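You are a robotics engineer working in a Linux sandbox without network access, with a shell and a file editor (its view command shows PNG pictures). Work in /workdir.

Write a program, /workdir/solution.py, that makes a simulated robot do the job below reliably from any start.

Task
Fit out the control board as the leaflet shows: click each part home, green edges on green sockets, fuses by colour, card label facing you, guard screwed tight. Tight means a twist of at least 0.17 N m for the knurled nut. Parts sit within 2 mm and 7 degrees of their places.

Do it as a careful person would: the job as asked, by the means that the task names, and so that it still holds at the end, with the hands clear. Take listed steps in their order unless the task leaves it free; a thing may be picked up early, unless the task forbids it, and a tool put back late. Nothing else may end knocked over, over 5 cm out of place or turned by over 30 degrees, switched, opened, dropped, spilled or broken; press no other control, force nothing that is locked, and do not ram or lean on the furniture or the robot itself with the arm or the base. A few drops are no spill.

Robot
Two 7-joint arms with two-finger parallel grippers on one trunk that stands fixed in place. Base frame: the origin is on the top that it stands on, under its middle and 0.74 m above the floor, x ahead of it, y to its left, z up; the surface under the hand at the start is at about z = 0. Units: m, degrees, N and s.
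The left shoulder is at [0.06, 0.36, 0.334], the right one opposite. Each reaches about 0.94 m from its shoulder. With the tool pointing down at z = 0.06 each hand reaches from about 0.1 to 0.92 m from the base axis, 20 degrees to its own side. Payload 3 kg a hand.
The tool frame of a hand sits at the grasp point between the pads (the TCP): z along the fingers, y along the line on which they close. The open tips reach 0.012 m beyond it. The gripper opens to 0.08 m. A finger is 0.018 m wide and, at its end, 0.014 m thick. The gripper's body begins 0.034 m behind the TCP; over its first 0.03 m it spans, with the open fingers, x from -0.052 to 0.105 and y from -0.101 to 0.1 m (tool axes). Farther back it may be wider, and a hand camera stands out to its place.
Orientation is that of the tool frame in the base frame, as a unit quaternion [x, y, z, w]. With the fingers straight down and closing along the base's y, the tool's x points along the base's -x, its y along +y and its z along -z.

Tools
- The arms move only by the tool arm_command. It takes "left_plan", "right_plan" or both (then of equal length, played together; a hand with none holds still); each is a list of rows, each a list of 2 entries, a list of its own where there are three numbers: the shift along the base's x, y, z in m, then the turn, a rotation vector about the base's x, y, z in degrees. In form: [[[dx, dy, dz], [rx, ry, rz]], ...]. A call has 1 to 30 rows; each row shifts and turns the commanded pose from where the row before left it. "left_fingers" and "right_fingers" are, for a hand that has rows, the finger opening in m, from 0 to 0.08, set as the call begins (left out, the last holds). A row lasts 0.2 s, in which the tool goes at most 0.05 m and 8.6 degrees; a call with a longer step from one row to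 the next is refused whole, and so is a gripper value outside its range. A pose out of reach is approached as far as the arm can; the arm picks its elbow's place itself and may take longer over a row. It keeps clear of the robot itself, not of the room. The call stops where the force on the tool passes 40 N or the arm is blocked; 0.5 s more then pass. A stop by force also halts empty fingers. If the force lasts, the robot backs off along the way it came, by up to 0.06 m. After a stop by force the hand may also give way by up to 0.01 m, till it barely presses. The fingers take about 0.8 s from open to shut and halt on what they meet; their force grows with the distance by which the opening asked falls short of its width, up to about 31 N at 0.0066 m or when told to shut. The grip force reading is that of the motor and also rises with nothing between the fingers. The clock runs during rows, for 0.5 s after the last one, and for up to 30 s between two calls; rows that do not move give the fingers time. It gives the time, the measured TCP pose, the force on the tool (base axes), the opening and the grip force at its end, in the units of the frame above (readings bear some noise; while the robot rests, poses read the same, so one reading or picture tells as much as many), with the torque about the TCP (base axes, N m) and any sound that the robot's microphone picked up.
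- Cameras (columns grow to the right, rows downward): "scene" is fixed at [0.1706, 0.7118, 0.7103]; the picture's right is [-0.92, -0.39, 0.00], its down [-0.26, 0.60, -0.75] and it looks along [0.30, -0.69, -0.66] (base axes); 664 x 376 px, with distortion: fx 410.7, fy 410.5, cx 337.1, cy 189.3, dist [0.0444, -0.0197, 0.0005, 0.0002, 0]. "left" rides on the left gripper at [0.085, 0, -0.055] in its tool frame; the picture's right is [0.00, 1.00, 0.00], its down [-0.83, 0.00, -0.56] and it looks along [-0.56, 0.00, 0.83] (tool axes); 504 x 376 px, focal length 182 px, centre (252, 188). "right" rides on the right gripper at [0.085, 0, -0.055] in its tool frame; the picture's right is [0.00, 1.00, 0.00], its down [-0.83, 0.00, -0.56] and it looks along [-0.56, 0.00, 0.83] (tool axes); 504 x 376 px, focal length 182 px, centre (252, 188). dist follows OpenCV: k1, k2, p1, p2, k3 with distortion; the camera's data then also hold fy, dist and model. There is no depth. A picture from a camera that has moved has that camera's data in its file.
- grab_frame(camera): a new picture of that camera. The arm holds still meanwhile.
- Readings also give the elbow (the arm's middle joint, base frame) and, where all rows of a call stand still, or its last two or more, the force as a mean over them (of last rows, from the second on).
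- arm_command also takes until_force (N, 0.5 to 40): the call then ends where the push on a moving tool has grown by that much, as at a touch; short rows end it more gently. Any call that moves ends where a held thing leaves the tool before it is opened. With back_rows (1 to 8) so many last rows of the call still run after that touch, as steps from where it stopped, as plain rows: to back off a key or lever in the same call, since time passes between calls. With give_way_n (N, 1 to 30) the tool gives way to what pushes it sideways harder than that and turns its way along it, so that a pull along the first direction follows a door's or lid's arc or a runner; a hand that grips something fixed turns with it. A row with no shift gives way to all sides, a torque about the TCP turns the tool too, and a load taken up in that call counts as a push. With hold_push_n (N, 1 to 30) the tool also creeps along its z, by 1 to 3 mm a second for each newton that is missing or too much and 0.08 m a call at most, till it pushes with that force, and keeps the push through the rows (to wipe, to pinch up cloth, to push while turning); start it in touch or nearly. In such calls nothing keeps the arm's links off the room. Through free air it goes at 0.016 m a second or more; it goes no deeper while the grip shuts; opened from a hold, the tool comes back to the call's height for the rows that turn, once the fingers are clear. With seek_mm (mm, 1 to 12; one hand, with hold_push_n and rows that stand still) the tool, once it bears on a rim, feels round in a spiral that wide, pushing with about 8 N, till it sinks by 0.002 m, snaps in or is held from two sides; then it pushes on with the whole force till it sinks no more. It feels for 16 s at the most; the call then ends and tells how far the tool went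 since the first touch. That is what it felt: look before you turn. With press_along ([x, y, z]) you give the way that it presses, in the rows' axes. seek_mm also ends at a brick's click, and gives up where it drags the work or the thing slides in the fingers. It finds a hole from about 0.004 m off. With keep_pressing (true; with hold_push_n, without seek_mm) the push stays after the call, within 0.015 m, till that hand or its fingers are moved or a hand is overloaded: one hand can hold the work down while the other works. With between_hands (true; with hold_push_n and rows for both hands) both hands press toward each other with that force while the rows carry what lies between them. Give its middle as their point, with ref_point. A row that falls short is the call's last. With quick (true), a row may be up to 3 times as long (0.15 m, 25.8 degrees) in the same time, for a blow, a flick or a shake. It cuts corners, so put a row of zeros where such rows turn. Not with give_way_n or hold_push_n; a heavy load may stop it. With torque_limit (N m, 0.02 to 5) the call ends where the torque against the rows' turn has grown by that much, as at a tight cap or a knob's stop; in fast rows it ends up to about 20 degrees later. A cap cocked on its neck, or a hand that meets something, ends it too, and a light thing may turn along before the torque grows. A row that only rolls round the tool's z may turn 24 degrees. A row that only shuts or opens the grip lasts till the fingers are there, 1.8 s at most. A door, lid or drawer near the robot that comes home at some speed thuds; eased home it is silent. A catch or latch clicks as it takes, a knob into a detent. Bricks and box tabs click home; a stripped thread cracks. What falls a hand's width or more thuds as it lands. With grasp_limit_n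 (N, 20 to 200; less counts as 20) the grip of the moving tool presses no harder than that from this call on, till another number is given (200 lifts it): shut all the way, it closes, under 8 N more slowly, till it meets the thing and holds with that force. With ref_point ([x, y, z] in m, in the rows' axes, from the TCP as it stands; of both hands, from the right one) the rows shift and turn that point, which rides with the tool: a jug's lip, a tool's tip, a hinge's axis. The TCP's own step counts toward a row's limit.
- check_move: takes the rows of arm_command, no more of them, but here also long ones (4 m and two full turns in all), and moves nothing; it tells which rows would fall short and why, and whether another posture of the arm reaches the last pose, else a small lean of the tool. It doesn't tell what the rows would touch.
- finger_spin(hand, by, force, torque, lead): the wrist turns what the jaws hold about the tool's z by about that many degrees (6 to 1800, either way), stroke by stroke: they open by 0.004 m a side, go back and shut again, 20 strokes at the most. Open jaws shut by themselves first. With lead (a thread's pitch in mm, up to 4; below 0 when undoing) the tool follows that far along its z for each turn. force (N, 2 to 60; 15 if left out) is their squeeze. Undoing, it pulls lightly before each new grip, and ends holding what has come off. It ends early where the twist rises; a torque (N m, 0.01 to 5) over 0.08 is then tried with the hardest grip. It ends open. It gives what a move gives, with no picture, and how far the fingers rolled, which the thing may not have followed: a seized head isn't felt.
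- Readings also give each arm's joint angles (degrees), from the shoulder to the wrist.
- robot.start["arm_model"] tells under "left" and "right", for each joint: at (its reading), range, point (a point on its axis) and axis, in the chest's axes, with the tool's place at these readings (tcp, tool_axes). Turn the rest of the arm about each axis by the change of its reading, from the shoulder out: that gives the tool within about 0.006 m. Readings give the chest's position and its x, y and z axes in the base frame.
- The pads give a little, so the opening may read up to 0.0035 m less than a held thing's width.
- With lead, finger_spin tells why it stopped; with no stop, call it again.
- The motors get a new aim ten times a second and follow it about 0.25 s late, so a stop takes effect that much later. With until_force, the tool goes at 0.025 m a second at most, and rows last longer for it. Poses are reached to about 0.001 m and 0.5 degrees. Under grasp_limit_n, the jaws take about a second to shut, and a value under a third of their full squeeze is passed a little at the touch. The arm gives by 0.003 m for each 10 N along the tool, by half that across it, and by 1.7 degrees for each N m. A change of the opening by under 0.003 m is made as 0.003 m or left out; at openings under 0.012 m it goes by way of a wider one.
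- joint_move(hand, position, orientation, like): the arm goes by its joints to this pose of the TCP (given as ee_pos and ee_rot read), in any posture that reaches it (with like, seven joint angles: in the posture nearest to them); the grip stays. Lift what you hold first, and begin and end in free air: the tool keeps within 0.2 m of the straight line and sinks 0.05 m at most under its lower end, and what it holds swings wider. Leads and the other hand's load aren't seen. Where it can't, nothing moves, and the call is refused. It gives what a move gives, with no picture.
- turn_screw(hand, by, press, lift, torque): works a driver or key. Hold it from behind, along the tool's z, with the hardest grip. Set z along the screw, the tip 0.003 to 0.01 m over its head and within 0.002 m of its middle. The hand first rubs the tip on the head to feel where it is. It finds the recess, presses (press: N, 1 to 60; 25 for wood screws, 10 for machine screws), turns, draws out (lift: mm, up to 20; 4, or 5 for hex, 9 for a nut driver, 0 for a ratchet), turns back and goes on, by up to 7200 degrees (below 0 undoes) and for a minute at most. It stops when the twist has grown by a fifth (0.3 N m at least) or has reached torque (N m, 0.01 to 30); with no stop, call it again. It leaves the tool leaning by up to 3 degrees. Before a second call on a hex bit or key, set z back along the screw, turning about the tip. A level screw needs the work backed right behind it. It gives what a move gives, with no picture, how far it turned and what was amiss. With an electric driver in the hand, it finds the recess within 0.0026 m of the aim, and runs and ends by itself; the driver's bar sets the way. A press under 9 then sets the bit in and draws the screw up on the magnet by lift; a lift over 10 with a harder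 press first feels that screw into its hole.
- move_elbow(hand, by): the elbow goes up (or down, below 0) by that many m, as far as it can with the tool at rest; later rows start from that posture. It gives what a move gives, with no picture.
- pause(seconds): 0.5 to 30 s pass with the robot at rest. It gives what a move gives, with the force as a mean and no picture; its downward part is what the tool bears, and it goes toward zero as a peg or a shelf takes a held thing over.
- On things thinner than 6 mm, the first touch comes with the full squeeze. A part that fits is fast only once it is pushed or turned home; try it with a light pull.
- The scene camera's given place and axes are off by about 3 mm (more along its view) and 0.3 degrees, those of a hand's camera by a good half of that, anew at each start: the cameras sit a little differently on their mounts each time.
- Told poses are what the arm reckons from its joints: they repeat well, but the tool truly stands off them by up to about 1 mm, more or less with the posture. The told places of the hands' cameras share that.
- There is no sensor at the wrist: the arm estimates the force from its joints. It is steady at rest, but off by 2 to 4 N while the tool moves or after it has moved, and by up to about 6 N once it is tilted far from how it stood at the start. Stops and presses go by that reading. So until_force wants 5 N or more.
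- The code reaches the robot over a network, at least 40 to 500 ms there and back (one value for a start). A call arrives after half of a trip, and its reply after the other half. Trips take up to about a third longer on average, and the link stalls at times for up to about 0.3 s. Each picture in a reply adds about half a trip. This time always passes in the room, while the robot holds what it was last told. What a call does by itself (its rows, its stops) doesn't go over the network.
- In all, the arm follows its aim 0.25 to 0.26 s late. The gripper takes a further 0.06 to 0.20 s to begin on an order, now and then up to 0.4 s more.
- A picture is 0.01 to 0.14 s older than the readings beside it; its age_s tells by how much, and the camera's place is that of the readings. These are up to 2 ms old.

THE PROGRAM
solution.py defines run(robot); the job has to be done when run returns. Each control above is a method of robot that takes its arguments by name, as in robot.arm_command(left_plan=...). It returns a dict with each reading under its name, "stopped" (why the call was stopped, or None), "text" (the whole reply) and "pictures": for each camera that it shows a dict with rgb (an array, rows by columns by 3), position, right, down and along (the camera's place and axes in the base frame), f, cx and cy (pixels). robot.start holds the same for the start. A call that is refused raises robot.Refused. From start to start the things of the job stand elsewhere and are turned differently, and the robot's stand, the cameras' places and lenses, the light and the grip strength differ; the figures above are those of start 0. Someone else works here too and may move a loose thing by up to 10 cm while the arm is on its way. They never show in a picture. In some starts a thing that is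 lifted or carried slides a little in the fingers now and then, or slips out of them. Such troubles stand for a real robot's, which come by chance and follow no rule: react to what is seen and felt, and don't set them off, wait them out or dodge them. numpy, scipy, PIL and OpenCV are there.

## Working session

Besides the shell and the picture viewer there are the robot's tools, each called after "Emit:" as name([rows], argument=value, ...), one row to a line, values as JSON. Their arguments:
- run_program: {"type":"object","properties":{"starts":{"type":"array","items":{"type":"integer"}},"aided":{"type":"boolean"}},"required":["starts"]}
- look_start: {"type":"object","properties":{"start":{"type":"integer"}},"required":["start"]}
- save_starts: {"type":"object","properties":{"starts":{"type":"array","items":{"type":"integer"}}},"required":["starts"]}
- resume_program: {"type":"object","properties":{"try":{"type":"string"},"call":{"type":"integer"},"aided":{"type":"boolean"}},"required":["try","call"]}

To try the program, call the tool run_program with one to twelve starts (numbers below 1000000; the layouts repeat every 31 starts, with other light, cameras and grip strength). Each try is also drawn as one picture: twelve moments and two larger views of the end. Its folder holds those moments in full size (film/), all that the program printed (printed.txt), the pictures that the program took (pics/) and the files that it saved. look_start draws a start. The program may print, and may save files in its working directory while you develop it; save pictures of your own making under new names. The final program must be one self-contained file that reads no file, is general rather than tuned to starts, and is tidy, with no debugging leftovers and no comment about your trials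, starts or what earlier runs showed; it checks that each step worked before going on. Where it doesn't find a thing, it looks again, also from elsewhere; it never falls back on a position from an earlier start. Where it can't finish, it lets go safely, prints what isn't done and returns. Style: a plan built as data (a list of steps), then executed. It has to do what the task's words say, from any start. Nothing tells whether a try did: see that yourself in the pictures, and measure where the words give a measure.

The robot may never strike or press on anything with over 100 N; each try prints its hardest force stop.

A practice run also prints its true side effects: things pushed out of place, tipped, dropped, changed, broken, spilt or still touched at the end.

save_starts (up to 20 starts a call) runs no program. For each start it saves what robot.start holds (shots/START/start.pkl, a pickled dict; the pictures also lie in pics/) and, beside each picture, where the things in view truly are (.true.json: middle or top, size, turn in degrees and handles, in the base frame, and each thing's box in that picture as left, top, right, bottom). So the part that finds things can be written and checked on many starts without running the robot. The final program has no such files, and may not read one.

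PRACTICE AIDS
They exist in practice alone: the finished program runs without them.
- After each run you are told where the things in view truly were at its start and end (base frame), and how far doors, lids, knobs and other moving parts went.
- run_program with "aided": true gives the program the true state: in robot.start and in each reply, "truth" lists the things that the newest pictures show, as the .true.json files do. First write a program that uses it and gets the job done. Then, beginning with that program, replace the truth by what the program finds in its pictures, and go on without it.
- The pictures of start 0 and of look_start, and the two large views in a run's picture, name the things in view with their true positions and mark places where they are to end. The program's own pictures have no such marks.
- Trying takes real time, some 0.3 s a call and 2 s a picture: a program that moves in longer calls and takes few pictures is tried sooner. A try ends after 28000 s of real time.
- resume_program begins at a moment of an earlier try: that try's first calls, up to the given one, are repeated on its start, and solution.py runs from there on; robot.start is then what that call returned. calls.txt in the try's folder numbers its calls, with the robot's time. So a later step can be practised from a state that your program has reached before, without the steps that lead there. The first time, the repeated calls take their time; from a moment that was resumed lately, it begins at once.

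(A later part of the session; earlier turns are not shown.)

```bash
cd /workdir && cat src/h_planning.py src/f_table.py
```

```text
# ---------------------------------------------------------------- choosing how to handle a part

HOVER = 0.06            # how far the hand stands back from a part to look at it
LIFT = 0.017            # the straight lift that frees a part from its slot
AWKWARD = 450           # the effort above which a part had better be moved to another spot first
NEVER = float('inf')


@dataclass(eq=False)
class Way:
    """How a loose part gets into a hand that can put it in its place, or first to a handier spot."""
    cost: float
    thing: Thing
    hand: str
    grasp: Grasp
    meeting: Pose = None        # the part's pose when it is passed on
    second: Grasp = None        # how the other hand then takes it
    aside: Pose = None          # the part's pose when it is put down again
    in_place: bool = False      # a nut that is on its stud already


def cheapest(ways, count):
    return sorted((way for way in ways if way.cost < NEVER), key=lambda way: way.cost)[:count]


def approach(tool):
    """The poses at which a hand looks at a part, takes it and lifts it free."""
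    return [tool.backed(HOVER), tool.backed(HOVER / 2), tool, tool.raised(LIFT), tool.backed(HOVER).raised(LIFT)]


def rough_grasps(thing):
    """Grasps with level jaws, from every side and leaning either way, good enough to move the thing to another spot."""
    corners, R = thing.pose @ thing.kind.corners, thing.pose.R
    level = R[:, np.argmin(abs(R[2]))]
    turns = [Rz(yaw + heading(level[:, None])) for yaw in ROUND]
    widths = np.array([np.ptp(corners @ turn[:, 1]) for turn in turns])
    leans = [(tilt, 0) for tilt in (0, 15, 30, 48, -15, -20)] + [(48, 3 if thing.kind is NUT else 7)]
    for (turn, width), (tilt, short) in itertools.product(zip(turns, widths), leans):
        if width < 0.06:
            across = corners @ turn[:, 1]
            middle = thing.middle + turn @ (short * MM, across.min() + width / 2 - thing.middle @ turn[:, 1], 0)
            tool = Pose(middle, turn @ Ry(tilt) @ DOWN).backed(7 * MM)
            hand = carried(hand_balls(30), [tool])[0]
            tool = tool.raised(max(0, corners[:, 2].min() - (hand[:, 2] - hand[:, 3]).min()))
            on_pins = 900 * (turn[:, 1] @ R[:, 2]) ** 4 * (thing.kind in (DRIVER, MODULE, BLUE_FUSE, YELLOW_FUSE))
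            cost = 3 * abs(tilt) + 20 * short + 15 * (width - widths.min()) / MM + on_pins
            yield Grasp(thing.pose.inverse() @ tool, width, cost, width - widths.min())


@functools.lru_cache(maxsize=None)
def can_pass(first, second):
    """Whether one hand can come up and take a part in the second grasp while the other holds it in the first."""
    coming = carried(hand_balls(round((second.width + SPARE) / MM)), [second.pose.backed(d) for d in (0, 0.01, 0.03)])
    return clearances(coming, placed(hand_blocks(first.width + SPARE / 2), first.pose)).min() > -0.003


@functools.lru_cache(maxsize=None)
def meetings(hand, first, second):
    """The part's poses at which both arms are at ease passing it on, the easiest first."""
    a, b = first.pose.R[:, 2], second.pose.R[:, 2]
    across = unit(b - a) * SIDES[hand]
    ahead = unit(np.cross(across, 0.01 * second.pose.R[:, 0] - a - b))
    between = Pose(second.pose.p, np.array([ahead, across, np.cross(ahead, across)]).T).inverse()
    rolls = (0, -20, -40) if a @ b > -0.7 else (0, -90, 90, 180)
    found = []
    for x, y, z, yaw, roll in itertools.product((0.28, 0.36, 0.44), np.arange(-0.24, 0.25, 0.08), (0.13, 0.2),
                                                (-30, 0, 30), rolls):
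        pose = Pose((x, y, z), Rz(yaw) @ Ry(roll)) @ between
        both = [postures(hand, pose @ first.pose), postures(OTHER[hand], pose @ second.pose)]
        if all(map(len, both)):
            found.append((sum(strain(options).min() for options in both) + 500 * (z - 0.13), pose))
    return sorted(found, key=lambda item: item[0])


class Planner:
    """Chooses hands, grasps and meeting places from what is known of the table."""

    def __init__(self, table):
        self.table = table
        self.barred = []            # (hand, pose) that the arm turned out not to reach
        self.known = {}

    def effort(self, hand, poses, opening, without=None):
        """How awkward it is for the hand to go through the poses; NEVER if it can't."""
        if any(side == hand and norm(bar.p - pose.p) < 0.02 and norm(turn_between(bar.R, pose.R)) < 10
               for side, bar in self.barred for pose in poses):
            return NEVER
        blocks, balls = self.table.blocks(without), carried(hand_balls(round(opening / MM)), poses)
        gap = clearances(balls, blocks).min()
        if gap < 0 or clearances(balls, TABLE_TOP).min() < -0.5 * MM:
            return NEVER
        chain = easy_chain(hand, poses)
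        arm_gap = -1 if chain is None else arm_gaps(hand, chain, blocks + TABLE_TOP).min()
        if arm_gap < -0.01:
            return NEVER
        behind = max(0.08 - links(hand, chain[0])[1][0], 0)
        return strain(chain).max() + 1e4 * (max(0.012 - gap, 0) + max(0.015 - arm_gap, 0) + behind / 2)

    def eased(self, thing, grasp):
        """The grasp, raised by a little if the fingertips need it to clear what the thing lies on."""
        tool = thing.pose @ grasp.pose
        if tool.R[2, 2] > -0.65 or abs(tool.R[2, 1]) > 0.45:
            return None
        rises = [tool.raised(rise) for rise in np.arange(0, 3.1, 0.5) * MM]
        balls = carried(np.vstack([hand_balls(round(width / MM)) for width in (grasp.width - grasp.slack, grasp.width + SPARE)]), rises)
        free = np.flatnonzero(clearances(balls, self.table.blocks(thing) + TABLE_TOP) > 0)
        return replace(grasp, pose=thing.pose.inverse() @ rises[free[0]], cost=grasp.cost + 10 * free[0]) if len(free) else None

    def taking(self, hand, thing, grasp):
        return grasp.cost + self.effort(hand, approach(thing.pose @ grasp.pose), grasp.width + SPARE, thing)

    def seating(self, hand, grip, width, step):
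        """(effort, seat): the best turn with which the part fits its place, when it is at grip in the hand."""
        if step.kind is NUT:
            effort, start, _ = self.stroke(hand, step)
            return effort, step.seat @ Pose(R=Rz(heading(self.table.board.pose.R.T @ start @ grip.R)))
        found = []
        for yaw in step.kind.yaws:
            seat = step.seat @ Pose(R=Rz(yaw))
            home = self.table.board.pose @ seat @ grip.inverse()
            key = (hand, step.name, *np.round(home.R.ravel() * 20))
                self.known[key] = self.effort(hand, [home.raised(step.rim + 0.02), home.raised(0.003)], width + SPARE / 2)
            found.append((self.known[key], seat))
        return min(found, key=lambda item: item[0])

    def fitting(self, hand, grasp, step):
        return self.seating(hand, grasp.pose.inverse(), grasp.width, step)[0]

    def stroke(self, hand, step):
        """(effort, the tool's axes at the start, degrees) of the best clockwise stroke that the hand can make on a nut."""
        if (hand, step.name) not in self.known:
            grasp = NUT.fitting[0]
            tools = [(self.table.board.pose @ step.seat @ grasp.pose).turned(Rz(-yaw)) for yaw in ROUND]
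            efforts = [self.effort(hand, [tool.raised(step.rim + 0.02), tool], grasp.width + SPARE) for tool in tools]
            rolls = [easiest(postures(hand, tool))[6] if effort < NEVER else 0 for tool, effort in zip(tools, efforts)]
            found = []
            for first, count in itertools.product(range(len(ROUND)), (4, 8, 12, 16)):
                passed = np.arange(first, first + count + 1) % len(ROUND)
                wraps = abs(np.diff(np.take(rolls, passed))).max() > 60
                effort = NEVER if wraps else np.take(efforts, passed).max() + 2400 / count - 150
                found.append((effort, tools[first].R, count * ROUND[1]))
            self.known[hand, step.name] = min(found, key=lambda item: item[0])
        return self.known[hand, step.name]

    def meeting(self, hand, first, second):
        """(effort, the part's pose) of the best place to pass it on; over the bare table if that is as easy."""
        key = (hand, first, second)
            best = (NEVER, None)
            for least, pose in meetings(hand, first, second):
                if least > best[0]:
                    break
                over_board = (abs(self.table.board.pose.inverse() @ pose.p - (-0.03, 0, 0))[:2] < (0.11, 0.15)).all()
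                effort = 120 * over_board + 500 * (pose.p[2] - 0.13) + sum(
                    self.effort(side, [(pose @ g.pose).backed(HOVER), pose @ g.pose], g.width + SPARE)
                    for side, g in ((hand, first), (OTHER[hand], second)))
                best = min(best, (effort, pose), key=lambda item: item[0])
            self.known[key] = best

    def direct_ways(self, thing, step):
        """The ways in which one hand takes the thing and seats it, or passes it to the other hand for that."""
        kind = thing.kind
        for grasp in kind.fitting + kind.passing:
            eased = self.eased(thing, grasp)
            for hand in SIDES if eased else ():
                cost = self.taking(hand, thing, eased)
                if cost < NEVER and grasp in kind.fitting:
                    yield Way(cost + self.fitting(hand, grasp, step), thing, hand, eased)
                for second in kind.fitting if cost < NEVER and grasp in kind.passing else ():
                    if can_pass(grasp, second) and (onward := self.fitting(OTHER[hand], second, step)) < NEVER:
                        effort, pose = self.meeting(hand, grasp, second)
                        yield Way(cost + second.cost + 0.5 * effort + onward, thing, hand, eased, pose, second)

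    def way_on_stud(self, nut, step):
        hand, grasp = min(SIDES, key=lambda hand: self.stroke(hand, step)[0]), NUT.fitting[0]
        tool = Pose(nut.pose @ grasp.pose.p, self.stroke(hand, step)[1])
        return Way(0, nut, hand, replace(grasp, pose=nut.pose.inverse() @ tool), in_place=True)

    def free_poses(self, thing, count):
        """Poses on the bare table in which the thing lies the same way up as it does now, with room round it."""
        poses = [thing.kind.lying(Rz(yaw) @ thing.kind.settled(thing.pose.R), spot)
                 for spot in self.table.free_spots(thing.middle, count) for yaw in range(0, 360, 30)]
        gaps = clearances(carried(balls_in(thing.kind.blocks), poses), self.table.blocks(thing))
        return [pose for pose, gap in zip(poses, gaps) if gap >= min(gaps.max(), 0.012)]

    def putting(self, hand, pose, grasp):
        return self.effort(hand, approach((pose @ grasp.pose).raised(0.004)), grasp.width + SPARE)

    def spare_pose(self, arm):
        """Where the arm best puts down a load that it can't seat."""
        grasp = Grasp(arm.load.pose.inverse(), arm.grasp.width)
        poses = self.free_poses(Thing(arm.load.kind, Pose(arm.pose.p, arm.restful)), 8)
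        return min(poses, key=lambda pose: self.putting(arm.hand, pose, grasp) + 300 * norm(pose.p - (0.34, 0, 0)))

    def moves(self, thing):
        """The ways in which a hand moves the thing to a free spot."""
        eased = list(filter(None, (self.eased(thing, grasp) for grasp in rough_grasps(thing))))
        first = [way for hand in SIDES
                 for way in cheapest([Way(self.taking(hand, thing, grasp), thing, hand, grasp) for grasp in eased], 3)]
        return [replace(way, cost=way.cost + self.putting(way.hand, pose, way.grasp), aside=pose)
                for pose in self.free_poses(thing, 8) for way in first]

    def detours(self, thing, step):
        """The ways in which a hand moves the thing to a spot from which there is a direct way."""
        onward = {}
        for way in cheapest(self.moves(thing), 150):
            key = tuple(way.aside.p) if thing.kind is NUT else way.aside
            if key not in onward:
                onward[key] = min((w.cost for w in self.direct_ways(Thing(thing.kind, way.aside), step)), default=NEVER)
            yield replace(way, cost=way.cost + onward[key] + 150)

    def ways(self, things, step):
        """The easiest ways to get one of the things to its place, or else to clear its neighbour away."""
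        ways = cheapest([way for thing in things for way in self.direct_ways(thing, step)], 1)
        if not ways or (ways[0].cost > AWKWARD and step.kind is not CARD):
            for thing in [way.thing for way in ways] or things:
                ways += cheapest(self.detours(thing, step), 1)
        if not ways:
            neighbours = [other for other in self.table.loose if other.kind is not CARD and other not in things
                          and any(self.table.gap(thing.middle, other) < 0.03 for thing in things)]
            ways = [way for other in neighbours for way in self.moves(other)]
        return cheapest(ways, 1)

    def best_way(self, step):
        """How to go about the step, with a part that lies on the board before any other; None if there is no way."""
        things = [thing for thing in self.table.loose if thing.kind is step.kind]
        on_board = [thing for thing in things if self.table.gap(thing.middle, self.table.board) == 0]
        for thing in on_board:
            if step.kind is NUT and self.table.is_at_place(thing, step):
                return self.way_on_stud(thing, step)
        return next(iter(self.ways(on_board, step) or self.ways(things, step)), None)

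    def bar(self, hand, pose):
        self.barred.append((hand, pose))
        self.known.clear()


# ---------------------------------------------------------------- what is on the table

TABLE_TOP = [block(400, 0, 2000, 4000, -100, 0)]
UNSEEN = [block(400, -1120, 1600, 1000, 0, 280), block(400, 1200, 1600, 1000, 0, 280)]
BEFORE_LOOKING = [block(750, 0, 400, 1400, 0, 265), block(1180, 0, 1000, 4000, 0, 1000), block(400, 0, 2000, 4000, 0, 120)]


def clutter_blocks(views, plan, unexplained, tile=20):
    """Blocks round the other things on the table, as high as the pictures allow them to be."""
    points = plan.point_at(pixel_grid(plan), 0)
    opinions = [((grown(coloured(view) | (view.seen[..., 0] < -0.55), 1) * 2 - 1) * view.clear).astype(np.float32)
                for view in views]
    heights = np.zeros(unexplained.shape)
    for z in np.arange(0.01, 0.16, 0.015):
        votes = np.array([sampled(opinion, view.project(points + z * Z)) for view, opinion in zip(views, opinions)])
        heights[unexplained & (votes.min(0) > -0.5) & ((votes > 0.5).sum(0) > 1)] = z
    blocks = []
    for row, column in itertools.product(*[range(0, size, tile) for size in heights.shape]):
        part = np.s_[row:row + tile, column:column + tile]
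        solid = points[part][heights[part] > 0] / MM
        if len(solid) > 8:
            middle, span = (solid.min(0) + solid.max(0)) / 2, np.ptp(solid, axis=0) + 4
            blocks.append(block(*middle[:2], *span[:2], 0, heights[part].max() / MM + 12))
    return blocks


class Table:
    """What is known of the things on the table."""

    def __init__(self):
        self.leaflet = self.board = self.rack = None
        self.loose, self.seated, self.clutter = [], [], BEFORE_LOOKING
        self.foreign = {}           # for each kind, the clutter that was there while no part of the kind was missing

    def things(self, without=None):
        known = (self.leaflet, self.board, self.rack, *self.seated, *self.loose)
        return [thing for thing in known if thing and thing is not without]

    def blocks(self, without=None):
        near = [b for thing in self.things(without) for b in thing.blocks]
        return MAST_BLOCKS + BASE_BLOCKS + UNSEEN + self.clutter + near

    def context(self, without=None):
        return joined(*[thing.mesh for thing in self.things(without) if thing.kind is not LEAFLET])

    def prepare(self, view, without=None):
        """Gives the view its contrast against the bare table and against the known things on it."""
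        view.seen, view.clear = contrast(view, STAND_MESH + self.leaflet.mesh)
        discount(view, self.context(without))
        return view

    def gap(self, spot, *things):
        """How far the spot is from the things, seen from above."""
        return gap_to([*spot[:2], 1.5 * MM], [b for thing in things if thing for b in thing.blocks])

    def is_at_place(self, thing, step):
        return norm(thing.pose.p - self.board.pose @ step.seat.p) < step.rim + 3 * MM

    def steadied(self, views, thing, without=None):
        """The thing; or if it is close enough to the board or the rack for that, the thing as it may lean there."""
        if thing and self.gap(thing.middle, self.board, self.rack) < 0.014:
            return lying_or_leaning(views, thing, self.context(without))
        return thing

    def survey(self, views, wanted):
        """Finds the board, the leaflet, the rack and the wanted parts, and takes all else for clutter."""
        self.rack, self.loose = None, []
        self.leaflet = Thing(LEAFLET, find_leaflet(views, self.context()))
        plan = plan_view([self.prepare(view) for view in views])
        odd = coloured(plan) & plan.clear
        self.board = self.board or believed(find_large(views, plan, BOARD, 8))
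        if not self.board:
            return
        aside = covered(plan, self.board.mesh, 2)
        plan.clear &= ~aside
        if GUARD in wanted and (guard := believed(find_large(views, plan, GUARD, 6))):
            self.loose.append(self.steadied(best_views(views, guard.middle, 3), guard))
            aside |= covered(plan, guard.mesh, 2)
        aside |= grown(cv2.morphologyEx((odd & ~aside).astype(np.uint8), cv2.MORPH_OPEN, np.ones((26, 3), np.uint8)), 10)
        plan.clear &= ~aside
        self.rack = believed(find_large(views, plan, RACK, 6))
        plan = plan_view([self.prepare(view) for view in views])
        plan.clear &= ~aside
        self.find_small(views, plan, wanted)
        known = covered(plan, self.context(), 8)
        wall = placed([block(640, 0, 1000, 4000, 0, 1000)], Pose(self.leaflet.pose.p))
        clutter = clutter_blocks(views, plan, grown(odd & ~known, 4) & ~known)
        self.foreign.update({kind: clutter for kind in wanted if not self.missing(kind, wanted)})
        self.clutter = clutter + wall

    def find_small(self, views, plan, wanted):
        """Finds the wanted parts on the table and in the rack, and the next one also where it may have fallen."""
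        found = list(self.find_card(views, plan)) if CARD in wanted else []
        if wanted[0] is NUT:
            found += self.search_studs(views)
        if kinds := [kind for kind in SMALL_KINDS if kind in wanted]:
            found += self.recognise(views, kinds, small_spots(plan, coloured(plan) & plan.clear))
        self.keep([thing for thing in found if thing and thing.share > 0.5], wanted)
        if self.missing(wanted[0], wanted):
            found += self.search_strays(views, wanted[0])
        self.keep(found, wanted)

    def missing(self, kind, wanted):
        return wanted.count(kind) - sum(thing.kind is kind for thing in self.loose)

    def keep(self, things, wanted):
        """Takes the surest of the things for the wanted parts."""
        for thing in sorted(filter(believed, things), key=lambda thing: -thing.share):
            foreign = thing.share < 0.6 and gap_to(thing.middle, self.foreign.get(thing.kind, [])) <= 0
            known = any(norm(thing.middle - other.middle) < 0.01 for other in self.loose + self.seated)
            if self.missing(thing.kind, wanted) and not (foreign or known):
                self.loose.append(thing)

    def recognise(self, views, kinds, spots):
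        for spot in spots:
            near, level = best_views(views, spot, 4), RACK_FLOOR * MM * (self.gap(spot, self.rack) == 0)
            yield self.steadied(near, recognised(near, kinds, spot, level, self.context()))

    def find_card(self, views, plan):
        """The card, standing in the rack, or else whatever on the table might be it."""
        if self.rack:
            self.rack, card = card_in_rack(views, self.rack)
            if believed(card):
                return [card]
        striking = (abs(plan.seen[..., 0]) > 0.35) & plan.clear & ~grown(coloured(plan), 4)
        return self.recognise(views, [CARD], small_spots(plan, striking))

    def search_studs(self, views):
        """What might be a nut that has been left on a stud."""
        for y in (-POST_Y, POST_Y):
            guess = Thing(NUT, self.board.pose @ at(0, y, STUD_TOP - 2))
            near = best_views(views, guess.middle, 4)
            found = refined(near, guess, (1, 1, 3, 1), context=self.context())
            if colours_agree(near, found):
                yield found

    def search_strays(self, views, kind):
        """What might be a part of the kind that has fallen onto or against other things."""
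        places = np.array(list(itertools.product(np.arange(0.04, 0.6, 0.004), np.arange(-0.5, 0.5, 0.004), [0.0])))
        supports = [b for thing in self.things(self.leaflet) for b in thing.blocks]
        places = places[clearances(np.c_[places, 0 * places[:, 0]][:, None], supports, 0.05) < 0.04]
        for spot in stray_spots([self.prepare(view) for view in views], kind, places, 3):
            near = best_views(views, spot, 5)
            found = found_tumbled(near, kind, spot, self.context())
            if found and colours_agree(near, found):
                yield found

    def seen_again(self, view, thing):
        """The loose thing as a closer picture shows it, at or near the place where it was; None if it is gone."""
        views, context = [self.prepare(view, thing)], self.context(thing)
        if thing.kind is CARD and self.rack and norm(self.rack.pose @ CARD_IN_RACK.p - thing.pose.p) < 0.003:
            return self.seen_by_rack(views, thing)
        fits = [right_way_round(views, refined(views, thing, context=context), 8)]
        if fits[0].share < 0.55 or thing.kind is NUT:
            fits.append(recognised(views, [thing.kind], thing.middle, thing.level, context, 0.025))
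        seen = max(filter(None, fits), key=lambda fit: fit.merit * (1.05 if fit is fits[0] else 1))
        return seen if believed(seen) or (seen.share > 0.12 and colours_agree(views, seen)) else None

    def seen_by_rack(self, views, card):
        """The card in its slot. Edge on it looks much like an empty slot, so the rack round it tells where it is."""
        in_slot = self.rack.pose.inverse() @ card.pose
        rack = believed(refined(views, self.rack, scales=(2.5, 1.6, 1.0, 0.6, 0.6), fine=2, context=card.mesh))
        self.rack = rack or self.rack
        return rack and replace(card, pose=rack.pose @ in_slot)

    def free_spots(self, origin, count):
        """Places on the bare table with room for a part and the fingers round it, the handiest first."""
        spots = np.array(list(itertools.product(np.arange(0.16, 0.50, 0.02), np.arange(-0.42, 0.43, 0.02), [0.0])))
        spots = spots[clearances(np.c_[spots, np.full(len(spots), 0.042)][:, None], self.blocks()) > 0]
        kept = []
        for spot in sorted(spots, key=lambda spot: norm(spot - (0.34, 0, 0)) + 0.3 * norm(spot - origin)):
            if len(kept) < count and all(norm(spot - other) > 0.07 for other in kept):
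                kept.append(spot)
        return kept


def believed(thing):
    """The thing, if its model explains enough of the edges round it. The board and the rack bear much else."""
    return thing if thing and thing.share > (0.15 if thing.kind in (BOARD, RACK) else 0.35) else None
```

```bash
cd /workdir && cat src/d_models.py; cat hook.py chaos.py; cat tmp/scn.py tmp/b13.py tmp/n1.py
```

```text
# ---------------------------------------------------------------- the things (millimetres, z up from the table)

PCB_TOP, SOCKET_TOP, CARD_SLOT_TOP, POST_TOP, STUD_TOP = 14.6, 23.1, 28.6, 46, 62


def socket(material, x, y, outer, inner, top=SOCKET_TOP, sides=None):
    inside, outside = rectangle(x, y, *inner), rectangle(x, y, *outer)
    body = tube(sides or material, outside, inside, PCB_TOP, top - 0.2) + box('slot', x, y, *inner, PCB_TOP, PCB_TOP + 1)
    return body + tube(material, outside, inside, top - 0.2, top)


def socket_pair(x, y, apart):
    return joined(*[socket(colour, x, y + side * apart / 2, (23.1, 5.2), (20.7, 2.4))
                    for colour, side in (('green', 1), ('black', -1))])


DRIVER_YS = [-56, -28, 0, 28, 56]
FRONT_X, MODULE_Y, BLUE_Y, YELLOW_Y, CARD_Y, POST_Y = -58, -8, 72, 38, -62, 85
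BOARD_MESH = joined(
    box('white', -28, 0, 135.2, 209.6, 0, 3.2), box('red', -28, 0, 120, 196, 13, PCB_TOP),
    box('black', -29, -29, 13.8, 13.8, PCB_TOP, 16), box('white', -30, -47, 4, 10, PCB_TOP, 17.3),
    *[socket_pair(0, y, 12.7) + rod('steel', 24, y, 7, PCB_TOP, 20.7) for y in DRIVER_YS],
    socket_pair(FRONT_X, MODULE_Y, 22.9),
    socket('blue', FRONT_X, BLUE_Y, (10, 24.4), (3.2, 16.7)), socket('yellow', FRONT_X, YELLOW_Y, (10, 24.4), (3.2, 16.7)),
    socket('white', FRONT_X, CARD_Y, (8, 30.2), (4.3, 26.2), CARD_SLOT_TOP, 'mirror'),
    *[rod('mirror', 0, y, 10.2, PCB_TOP, POST_TOP - 0.2, 6) + rod('brass', 0, y, 10.2, POST_TOP - 0.2, POST_TOP, 6)
      + rod('steel', 0, y, 6, POST_TOP, STUD_TOP) + box('white', -28, np.sign(y) * 116, 23.2, 21.6, 0, 3.2)
      for y in (-POST_Y, POST_Y)])
BOARD_BLOCKS = [
    block(-28, 0, 136, 256, 0, 3), block(-28, 0, 120, 196, 0, 16), block(0, 0, 24, 130, 0, SOCKET_TOP),
    block(24, 0, 8, 120, 0, 20.7), block(FRONT_X, MODULE_Y, 24, 29, 0, SOCKET_TOP), block(FRONT_X, 55, 10, 59, 0, SOCKET_TOP),
    block(FRONT_X, CARD_Y, 8, 30.2, 0, CARD_SLOT_TOP), *[block(0, y, 0, 0, 0, STUD_TOP, 5) for y in (-POST_Y, POST_Y)]]

RACK_FLOOR = 4.8
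RACK_SLOTS = [(-50, 17, 12.5), (0, 17, 12.5), (50, 26, 18)]          # x, length, top
RACK_MESH = joined(box('white', 0, 0, 150, 32, 0, RACK_FLOOR), *[
    tube('white', rectangle(x, 0, long + 6, 10), rectangle(x, 0, long, 3), RACK_FLOOR, top, 'slot')
    for x, long, top in RACK_SLOTS])
CARD_IN_RACK = at(50, 0, RACK_FLOOR)
RACK_BLOCKS = [block(0, 0, 150, 32, 0, RACK_FLOOR)] + [block(x, 0, long + 6, 10, 0, top) for x, long, top in RACK_SLOTS]

LEAFLET_FACE = at(-96.5, 0, 0, Ry(30))          # its z runs up the sheet, which leans away
LEAFLET_MESH = box('white', 1, 0, 2, 420, 0, 306).placed(LEAFLET_FACE) + box('white', 76, 0, 41, 420, 0, 265)
LEAFLET_BLOCKS = placed([block(22, 0, 56, 440, 0, 312)], LEAFLET_FACE) + [block(76, 0, 60, 440, 0, 270)]
LEAFLET_PICTURES = [(136, 224, 100, 55), (0, 220, 82, 42), (-155, 217, 88, 45), (139, 130, 110, 55), (19, 130, 95, 52),
                    (-135, 125, 66, 32), (136, 34, 66, 32), (0, 48, 98, 50), (-135, 43, 98, 55)]

STAND_MESH = joined(
    rod('black', 0, 0, 98, 0, 70, 12), box('black', -28, 0, 186, 48, 70, 104), rod('black', 0, 0, 50, 104, 500),
    *[rod('white', 50, y, 170, 0, 420, 12) + box('white', -20, y, 150, 190, 0, 20) for y in (-360, 360)])
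MAST_BLOCKS = [block(0, 0, 0, 0, 0, 84, 50), block(-28, 0, 186, 48, 84, 104), block(0, 0, 0, 0, 0, 1000, 27)]
BASE_BLOCKS = [b for y in (-360, 360) for b in (block(20, y, 80, 0, 0, 140, 72), block(-20, y, 150, 190, 0, 20),
                                                block(60, y, 0, 0, 140, 400, 70))]


def pin_rows(apart):
    """The green and the black pin row of a plug-in part."""
    return joined(*[
        joined(box(colour, x, 0, 2.6, 20.4, 6, 8.2), box(colour, x, 0, 2.5, 20.4, 10.2, 12.1),
               *[box('pin', x, (i - 3.5) * 2.54, 0.9, 0.9, 0, 6) for i in range(8)])
        for colour, x in (('green', -apart / 2), ('black', apart / 2))])


def fuse_mesh(colour):
    return joined(box(colour, 0, 0, 18, 4, 6.4, 17), box(colour, 0, 0, 19, 5.2, 17, 19.4),
                  *[box('steel', x, 0, 5.3, 0.8, 0, 6.4) for x in (-4.7, 4.7)])


DRIVER_MESH = joined(
    pin_rows(12.7), box('white', 0, 0, 15.2, 20.6, 8.2, 10.2), box('mint', -7.65, 0, 0.1, 20.4, 8.2, 10.2),
    box('blue', 0, 0, 9, 13.2, 10.2, 13.8), *[box('blue', 0, i * 3, 9, 1.2, 13.8, 23.9) for i in range(-2, 3)])
MODULE_MESH = joined(pin_rows(22.9), box('navy', 0, 0, 25.4, 32, 8.2, 10.2), box('steel', 0, -3, 17, 16.2, 10.2, 12.7))
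CARD_MESH = box('black', 0, 0, 24, 2.1, 0, 32) + box('label', 0, -1.1, 21, 0.1, 8.5, 30.5)
NUT_MESH = joined(*[tube('brass', circle(0, 0, wide, 16), circle(0, 0, 6.1, 16), z0, z1, 'slot')
                    for wide, z0, z1 in ((12, 0, 4.5), (23.8, 4.5, 14.3))])
GUARD_MESH = joined(
    *[box('teal', 0, y, 155, 4.5, 0, 10) for y in (-16.75, 16.75)],
    *[box('teal', x, 0, 3.7, 29, 0, 10) for x in (-75.65, -42.5, -14.2, 14.2, 42.5, 75.65)],
    *[tube('teal', circle(x, 0, 22.6), circle(x, 0, 7.5), 0, 10) for x in (-POST_Y, POST_Y)])


CAMERA = at(85, 0, -55, np.array([[0, 1, 0], [-0.827, 0, -0.5622], [-0.5622, 0, 0.827]]).T)     # in the tool frame


def pads_mesh(opening):
    return joined(*[box('pad', 0, side * (opening / 2 / MM + 7), 18, 14, -7, 11) for side in (-1, 1)])


def knuckles_mesh(opening):
    """The rest of what a hand's camera sees of that hand, in the tool frame."""
    return joined(box('white', 0, 0, 42, 200, -90, -34),
                  *[box('white', 0, side * (opening / 2 / MM + 16), 20, 21, -36, -7) for side in (-1, 1)])


def hand_blocks(opening):
    """The fingers, body, camera, camera mount and flange, in the tool frame."""
    gap = opening / 2 / MM
    fingers = [block(0, side * (gap + out), 18, thick, z0, z1) for side in (-1, 1)
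               for out, thick, z0, z1 in ((7, 14, -7, 12), (12, 16, -20, -7), (17, 20, -36, -20))]
    body = [block(0, 0, 48, 204, -66, -33), block(0, 0, 62, 204, -106, -62), block(0, 0, 96, 96, -160, -104)]
    return fingers + body + placed([block(0, 0, 48, 48, -28, 2)], CAMERA) + [block(55, 0, 70, 46, -95, -58), block(-37, 0, 30, 44, -90, -41)]


@dataclass(eq=False)
class Grasp:
    """The tool's pose in a part's frame, and the part's width between the jaws."""
    pose: Pose
    width: float
    cost: float = 0.0
    slack: float = 0.0          # how much narrower it may get as it turns square to the pads


def grasp(tcp, along, camera, width, cost=0.0):
    """A grasp with the fingers pointing along one axis and the camera standing out toward another."""
    return Grasp(at(*tcp, np.array([camera, np.cross(along, camera), along]).T), width * MM, cost)


def grasps_from_above(z, width, yaws=(0, 180), tilt=0):
    """Grasps with the TCP at the height z, closing along the part's y, leaning about a point near the pads' middle."""
    return [Grasp(at(0, 0, z - 4, Rz(yaw) @ Ry(tilt) @ DOWN).backed(4 * MM), width * MM, 1.5 * abs(tilt)) for yaw in yaws]


def grasps_from_beside(axis, reach, z, width, lean=0):
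    """Grasps of a part's lower end from either side, which leave its top to the other hand."""
    c, s = np.cos(np.radians(lean)), np.sin(np.radians(lean))
    return [grasp(out * reach + z * Z, s * Z - c * out, -c * Z - s * out, width) for out in (axis, -axis)]


def grasps_from_below(axis, z, width):
    return [grasp(z * Z, Z, side * np.cross(axis, Z), width, 20) for side in (1, -1)]


@dataclass(eq=False)
class Kind:
    """A kind of thing. A part's frame has z up from its lower end as it sits on the board."""
    name: str
    mesh: Mesh
    rests: list                                     # (way it can lie, degrees after which it looks the same again)
    fitting: list = field(default_factory=list)     # grasps in which it can be put in its place
    passing: list = field(default_factory=list)     # grasps from which the other hand can take it in one of those
    yaws: tuple = (0,)                              # the turns with which it fits its place
    blocks: list = None

    def __post_init__(self):
        self.corners = np.unique(self.mesh.quads.reshape(-1, 3), axis=0)
        self.middle = (self.corners.min(0) + self.corners.max(0)) / 2
        self.blocks = self.blocks or [Block(Pose(self.middle), np.ptp(self.corners, axis=0) / 2)]

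    def settled(self, R):
        """The attitude in which it comes to rest from R."""
        up = max((Rz(yaw) @ rest[2] for rest, _ in self.rests for yaw in self.yaws), key=lambda up: up @ R[2])
        return R @ turn_by(np.degrees(np.arccos(min(up @ R[2], 1))) * unit(np.cross(up, R[2]))) if up @ R[2] > 0.5 else R

    def lying(self, R, spot, level=0.0):
        """Its pose when it rests at that level, turned by R, with its middle over the spot."""
        x, y = np.asarray(spot[:2]) - (R @ self.middle)[:2]
        return Pose((x, y, level - (self.corners @ R[2]).min()), R)


ROUND = tuple(range(0, 360, 15))

DRIVER = Kind(
    'stepper driver', DRIVER_MESH,
    [(R, 360) for R in (Ry(105) @ Rz(180), Ry(105), UPRIGHT, Rx(180), Rx(105), Rx(-105))],
    grasps_from_above(26.5, 12.5),
    grasps_from_beside(X, 7.2, 3.4, 20.4) + grasps_from_beside(Y, 6, 1.8, 15.2, 5) + grasps_from_below(Y, 0.4, 20.4))
BLUE_FUSE, YELLOW_FUSE = (Kind(
    colour + ' fuse', fuse_mesh(colour), [(Rx(87), 360), (UPRIGHT, 180), (Ry(88), 360)],
    grasps_from_above(26.2, 4.6), grasps_from_beside(Y, 10, 2.6, 17.5, 2) + grasps_from_beside(X, 7, 2, 4.6),
    (0, 180))
    for colour in ('blue', 'yellow'))
MODULE = Kind(
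    'wireless module', MODULE_MESH, [(R, 360) for R in (UPRIGHT, Rx(180), Ry(88), Ry(-88))],
    grasps_from_above(17.7, 31.6), grasps_from_below(X, 0, 25.6))
CARD = Kind(
    'memory card', CARD_MESH, [(Rx(90), 180), (Rx(-90), 360)],
    [grasp for tilt in (0, 15, -15, 30, -30, 45) for grasp in grasps_from_above(31.2 + abs(tilt) / 15, 2.1, tilt=tilt)],
    grasps_from_beside(Y, 12, 7, 24, 2))
GUARD = Kind('guard', GUARD_MESH, [(UPRIGHT, 180)], grasps_from_above(14.5, 37.6), yaws=(0, 180))
NUT = Kind(
    'knurled nut', NUT_MESH, [(UPRIGHT, 1), (Rx(180), 1), (Ry(90), 360)], grasps_from_above(14.5, 24.6, ROUND),
    grasps_from_beside(X, 8, 5, 24.6, 30) + grasps_from_below(X, 0, 24.6) + grasps_from_below(Y, 0, 24.6),
    blocks=[block(0, 0, 0, 0, 0, 14, 12.4)])
SMALL_KINDS = [DRIVER, BLUE_FUSE, YELLOW_FUSE, MODULE, NUT]
BOARD = Kind('board', BOARD_MESH, [(UPRIGHT, 360)], blocks=BOARD_BLOCKS)
RACK = Kind('rack', RACK_MESH, [(UPRIGHT, 180)], blocks=RACK_BLOCKS)
LEAFLET = Kind('leaflet', LEAFLET_MESH, [(UPRIGHT, 360)], blocks=LEAFLET_BLOCKS)


@dataclass(eq=False)
class Thing:
    kind: Kind
    pose: Pose
    share: float = 1.0          # of the edges round it that its model explains
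    amount: float = 0.0

    @property
    def mesh(self):
        return self.kind.mesh.placed(self.pose)

    @property
    def blocks(self):
        return placed(self.kind.blocks, self.pose)

    @property
    def middle(self):
        return self.pose @ self.kind.middle

    @property
    def level(self):
        """How high above the table it rests."""
        lowest = (self.pose @ self.kind.corners)[:, 2].min()
        return lowest if lowest > 2 * MM else 0.0

    @property
    def merit(self):
        """The evidence for it, marked down unless it lies in its usual way."""
        return self.amount * (1.0 if self.pose.R[2] @ self.kind.rests[0][0][2] > 0.9 else 0.85)


# ================= development hooks
import pickle, time, traceback, sys, builtins
np.set_printoptions(precision=4, suppress=True, linewidth=200)
_LOG = open('log.txt', 'w', buffering=1)
_S = dict(n=0, pic=0, clock=0, depth=0, truth=None, fit=None)
def log(*a): builtins.print(f"{_S['n']:4d} {_S['clock']:6.1f} " + ' ' * _S['depth'], *a, file=_LOG)
def print(*a):
    log('PRINT', *a); builtins.print(_S['n'], *a)
def _mm(p): return '[' + ' '.join(f'{v * 1e3:.1f}' for v in p) + ']'
def attitude(R):
    axis = np.cross(-Z, R[:, 2])
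    lean = unit(axis) * np.degrees(np.arctan2(norm(axis), -R[2, 2]))
    return heading(-turn_by(-lean) @ R), lean
def _att(R):
    y, l = attitude(R); return f'y{y:.0f} l{l[0]:.0f},{l[1]:.0f}'
def _d(o):
    if isinstance(o, Arm): return o.hand
    if isinstance(o, Step): return o.name
    if isinstance(o, Pose): return _mm(o.p) + _att(o.R)
    if isinstance(o, Thing): return f'{o.kind.name}{_mm(o.middle)}h{heading(o.pose.R):.0f} up{o.pose.R[2].round(2)} s{o.share:.2f}'
    if isinstance(o, Way): return f'Way({o.cost:.0f} {o.hand} {_d(o.thing)} w{o.grasp.width * 1e3:.1f} meet {_d(o.meeting)} aside {_d(o.aside)})'
    if isinstance(o, (float, np.floating)): return f'{o:.4f}'
    if isinstance(o, (bool, np.bool_, int, str)) or o is None: return str(o)
    return '.'
class Spy:
    def __init__(s, r): s.r = r; s.start = r.start; s.Refused = r.Refused; s.last = dict(r.start)
    def __getattr__(s, name):
        def call(**k):
            _S['n'] += 1
            try: r = getattr(s.r, name)(**k)
            except s.Refused as e: log('REFUSED', name, str(e)[:200]); raise
            _S['clock'] = r.get('clock', _S['clock'])
            if name == 'grab_frame':
                c = k['camera']; _S['truth'] = r.get('truth')
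                pickle.dump(dict(r['pictures'][c], truth=r.get('truth'), reads={a: b for a, b in s.last.items() if a != 'pictures'}), open(f"p{_S['n']:04d}.pkl", 'wb'))
                log('. pic', c)
            elif name == 'check_move':
                bad = [f'{a}: {b}' for a, b in r.items() if 'short' in a]
                if bad: log('. check', str(bad)[:300])
            else:
                s.last.update(r); h = k.get('hand') or ('left' if 'left_plan' in k else 'right')
                o = {a: b for a, b in k.items() if 'plan' not in a and a not in ('like', 'position', 'orientation', 'hand')}
                extra = [l for l in r['text'].split('\n') if not l.startswith(('left', 'right', 'chest', 'clock', 'stopped', 'stops so'))]
                log('.', h[0], name[:5], len(k.get(h + '_plan', ())), ' '.join(f"{a.split('_')[-1]}={b if not isinstance(b, float) else round(b, 4)}" for a, b in o.items()), '->',
                    _d(Pose(r[h + '_ee_pos'], Rotation.from_quat(r[h + '_ee_rot']).as_matrix())), 'F', r[h + '_contact_force'], 'T', r[h + '_wrist_torque'][2], 'op', r[h + '_opening'], r[h + '_grip_force'],
                    'q', ' '.join(f'{q:.0f}' for q in r[h + '_joint angles']), (r['stopped'] or '').split(';')[0][:150], str(extra)[:300] if extra else '')
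            return r
        return call
def _wrap(cls, name):
    f = getattr(cls, name)
    def g(self, *a, **k):
        log(name, *[_d(x) for x in a]); _S['depth'] += 1; t = time.process_time()
        try:
            r = f(self, *a, **k)
        finally: _S['depth'] -= 1
        if r is not None: log(name, '=', _d(r), f'cpu {time.process_time() - t:.1f}')
        if name in ('look_again', 'look_at_offer'): _err(r)
        if name == 'inspect_load': log('  load', _mm(self.load.pose.p - self.grasp.pose.inverse().p), f'sw{turn_between(self.grasp.pose.inverse().R, self.load.pose.R)[1]:.1f}', f's{self.load.share:.2f}'); _err(self.held)
        if name == 'survey':
            for t in self.table.things(): log('  found', _d(t))
        return r
    setattr(cls, name, g)
def _err(thing):
    if _S['truth']:
        t = min(_S['truth'], key=lambda t: norm(t['centre'] - thing.middle)); log('  TRUTH', t['name'], t['centre'], t.get('yaw'), t.get('tilt'), 'err', _mm(thing.middle - t['centre']))
for _n in [n for n, f in vars(Fitter).items() if callable(f) and n not in ('__init__', 'clear_for', 'rest', 'grip_again')]: _wrap(Fitter, _n)
_wrap(Planner, 'best_way'); _wrap(Arm, 'inspect_load')
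for _s in PLAN: _s.action = getattr(Fitter, _s.action.__name__)
_run = run
def run(robot):
    try: _run(Spy(robot))
    except Exception:
        log(traceback.format_exc()); builtins.print(traceback.format_exc()[-400:])
    log('END cpu', time.process_time())

# ================= forced drops (development only)
import random
_rng = random.Random()
_C = dict(mode=None)
_carry = Fitter.carry_out
def _carry_out(self, step, wanted):
    p = 0.2 if step.kind is DRIVER else 0.4
    _C['mode'] = _rng.choice(['board', 'travel']) if _rng.random() < p else None
    return _carry(self, step, wanted)
Fitter.carry_out = _carry_out
def _drop(arm):
    _C['mode'] = None; name = arm.load.kind.name; arm.load = None
    arm.set_fingers(arm.opening + 0.01); log('DROP', name); arm.set_fingers(0)
    raise Lost(f'the {name} slipped (forced)')
_swing = Arm.swing
def _swing2(self, posture):
    if self.load and _C['mode'] == 'travel' and _rng.random() < 0.6:
        _swing(self, self.joints + _rng.uniform(0.1, 0.8) * (posture - self.joints)); _drop(self)
    return _swing(self, posture)
Arm.swing = _swing2
_aim = Fitter.aim
def _aim2(self, arm, step):
    r = _aim(self, arm, step)
    if _C['mode'] == 'board':
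        if step.kind is not NUT or _rng.random() < 0.6: arm.shift((_rng.uniform(-0.02, 0.02), _rng.uniform(-0.02, 0.02), 0.015))
        else: arm.move_to(r.raised(0.012))
        _drop(arm)
    return r
Fitter.aim = _aim2
exec(open('/workdir/tmp/t8.py').read().split("if __name__")[0])
KINDS={k.name:k for k in (DRIVER,BLUE_FUSE,YELLOW_FUSE,MODULE,CARD,GUARD,NUT,BOARD,RACK,LEAFLET)}
def desc(t): return f'{t.kind.name.split()[-1]}{(t.middle*1e3).round().astype(int)} up{t.pose.R[2].round(2)} s{t.share:.2f}'
def wd(w): return w and (round(w.cost),w.hand,desc(w.thing),'meet' if w.meeting else '','aside' if w.aside else '')
def scene(run,n):
    g=f'/workdir/tmp/scene_{run}_{n}.pkl'; P=lambda t:t and (t.kind.name,t.pose.p,t.pose.R,t.share); U=lambda t:t and Thing(KINDS[t[0]],Pose(t[1],t[2]),t[3])
    if not os.path.exists(g):
        S=surveys(run); f=f'/workdir/tmp/board{run}.pkl'
        if not os.path.exists(f): b=replay(run,S[0])[0].board; pickle.dump((b.pose.p,b.pose.R),open(f,'wb'))
        s=min(S,key=lambda s:abs(s['n']-n)); tb,V=replay(run,s,Thing(BOARD,Pose(*pk(f))))
        pickle.dump((s['step'],[P(t) for t in (tb.leaflet,tb.board,tb.rack)],[P(t) for t in tb.loose],[P(t) for t in tb.seated],[(b.pose.p,b.pose.R,b.half,b.radius) for b in tb.clutter]),open(g,'wb'))
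    step,big,loose,seated,cl=pk(g); tb=Table(); tb.leaflet,tb.board,tb.rack=map(U,big); tb.loose=list(map(U,loose)); tb.seated=list(map(U,seated)); tb.clutter=[Block(Pose(p,R),h,r) for p,R,h,r in cl]
    return tb,PLAN[step]
exec(open('/workdir/tmp/scn.py').read())
for a in sys.argv[1:]:
    run,n=a.split(':'); tb,step=scene(run,int(n)); t0=time.time(); w=Planner(tb).best_way(step); print(a,wd(w),w and w.aside and (w.aside.p.round(3),w.aside.R[2].round(2),(w.aside@w.grasp.pose).R[:,2].round(2)),'t%.0f'%(time.time()-t0))
import re,glob,sys
for f in sorted(glob.glob('/workdir/runs/'+sys.argv[1]+'/log.txt')):
    seq=None; prev=None
    for l in open(f):
        m=re.search(r'run_down (\w).*? (\d+)$',l.strip())
        if m: seq=[f.split('/')[-2][-3:]+m.group(1)+m.group(2)+':']; tot=int(m.group(2)); fin=False
        y=re.search(r'-> \[[-\d. ]+ ([\d.]+)\]y(-?\d+).* T ([-\d.]+)',l)
        if seq is not None and y:
            a=int(y.group(2))
            if 'limit=0.27' in l:
                d=(prev-a+30)%360-30; tot+=d
                seq.append((f'{d}*' if 'torque grew' in l else f'!{d}' if 'stopped' in l else '.')+(f'({tot})' if 'torque grew' in l and '(' not in seq[-1] else ''))
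            elif held and 'fingers' not in l and 'arm_c' in l: seq.append(f'S{y.group(3)}')
            prev=a
        held='fingers=0.0 ' in l
        if seq is not None and ('carry_out =' in l or 'PRINT' in l): print(' '.join(seq).replace('. ','.')); seq=None
```

```bash
cd /workdir && grep -l "finger_spin" -r --include=*.py . | head; grep -l "finge " runs/*/log.txt | head; grep -h "finger_spin" runs/*/calls.txt | head -20; ls runs | tr '\n' ' '; ./py tmp/n1.py '03*' | head -50
```

```text
./runs/016_start2/solution.py
./runs/013_start2/solution.py
167 266.7 s finger_spin
171 318.1 s finger_spin
175 369.5 s finger_spin
179 432.2 s finger_spin
183 477.4 s finger_spin
279 391.9 s finger_spin
281 411.3 s finger_spin
003_start2 004_start2 005_start2 006_start2 007_start2 008_start2 009_start2 010_start2 011_start2 012_start2 013_start2 014_start2 015_start2 016_start2 017_start0 017_start1 017_start3 017_start4 018_start10 018_start11 018_start12 018_start13 018_start14 018_start15 018_start2 018_start5 018_start6 018_start7 018_start8 018_start9 019_start16 019_start17 019_start18 019_start19 019_start20 019_start21 019_start22 019_start23 019_start24 019_start25 019_start26 019_start27 020_start28 020_start29 020_start30 021_start2 021_start26 021_start29 022_start0 023_start0 024_start0 025_start31 025_start33 025_start35 025_start36 025_start40 025_start42 025_start45 025_start47 025_start60 025_start61 026_start0 027_start64 027_start67 027_start71 027_start78 028_start102 028_start109 028_start95 028_start98 029_start102 029_start109 029_start95 029_start98 030_start124 030_start125 030_start127 030_start130 030_start134 030_start139 030_start142 030_start146 031_start156 031_start159 031_start162 031_start163 031_start166 031_start167 031_start168 031_start169 031_start172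 031_start174 031_start178 031_start185 124l240: ....187*(1390) .....22*(2614) ..40*(3135) 51* S-0.06 S-0.08
124r240: ......235*(1918) .13*(2171) 63* S0.05 S0.14
127l240: ..74*(794) .....157*(2152) 41* S0.07 S0.12
127r240: .........11*(2413) .8*(2661) 21* S0.05 S-0.02
130l240: ........23*(2186) 12* S0.3 S0.45
130r240: .........24*(2425) 19* S-0.02 S0.01
134r240: .......233*(2155) 24* S0.1 S0.2
134r240: ........10*(2171) 9* S0.12 S-0.05
139l240: ........45*(2210) 25* S0.27 S0.32
139r240: ........23*(2185) 21* S-0.01 S-0.07
142l240: .......236*(2160) 26* S0.09 S0.16
142l240: ........50*(2213) .6*(2459) 5* S0.14 S0.25
146r240: .......239*(2160) 6* S0.51 S0.38
146r240: .........13*(2414) 8* S0.32 S0.45
156r240: ....189*(1392) ....11*(2365) 13* S0.23 S0.14
156r240: ......70*(1754) .211*(2206) ..14*(2700) 37* S0.08 S0.39
162r240: ........151*(2314) 73* S-0.09 S-0.03
162r240: ........61*(2223) 49* S-0.09 S0.03
163r240: 185*(425) ...38*(1183) .25*(1448) 198* S-0.09 S-0.11
163r240: ....175*(1376) ...89*(2185) 4* S0.03 S-0.04
166r240: ........64*(2228) 10* S0.0 S-0.02
166r240: ........26*(2193) 25* S0.18 S0.05
167r240: .........13*(2416) .22*(2678) 19* S-0.04 S0.16
167r240: ....238*(1439) ...53*(2213) 8* S0.19 S0.1
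172l240: 88*(328) ....57*(1347) ...133*(2202) 26* S0.15 S0.14
172r240: .71*(552) ..52*(1085) 103* S0.1 S0.04
174r240: .......240*(2165) 13* S0.02 S0.1
174r240: ........5*(2167) 15* S0.08 S0.05
178r240: 27*(267) ........41*(2231) 6* S0.13 S0.07
178r240: ........18*(2182) 11* S0.17 S0.21
185l240: 80*(320) .......203*(2207) 21* S-0.24 S-0.06
185r240: .........84*(2486) 53* S0.03 S0.2
```

```bash
cd /workdir && grep -n -B3 -A12 "finger_spin" runs/016_start2/solution.py | head -80; ls runs/016_start2 runs/013_start2 | head -40; grep -i -n -A3 "spin" runs/013_start2/printed.txt runs/016_start2/printed.txt | cut -c1-600 | head -60
```

```text
116-    print('LOW'); turn(0,1,right_fingers=0.0); turn(-144,6); turn(0,1,right_fingers=0.036); print(nut()); turn(144,8,0.005,still=1)
117-    print('HIGH'); turn(0,1,right_fingers=0.0); turn(-144,6); turn(0,1,right_fingers=0.036); print(nut()); turn(144,8,-0.0035,still=1)
118-    for tq in (0.3,0.45):
119:        b.last=robot.finger_spin(hand=h,by=200,force=60,torque=tq); b.rep('spin',h,*b.pose(h)); print(b.last['stopped'],nut())
runs/013_start2:
calls.txt
film
film.png
log.txt
pics
printed.txt
solution.py
x_n0.pkl
x_n0.png
x_n1.pkl
x_n1.png
x_n2.pkl
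x_n2.png
x_n3.pkl
x_n3.png
x_n4.pkl
x_n4.png

runs/016_start2:
calls.txt
film
film.png
log.txt
pics
printed.txt
solution.py
```

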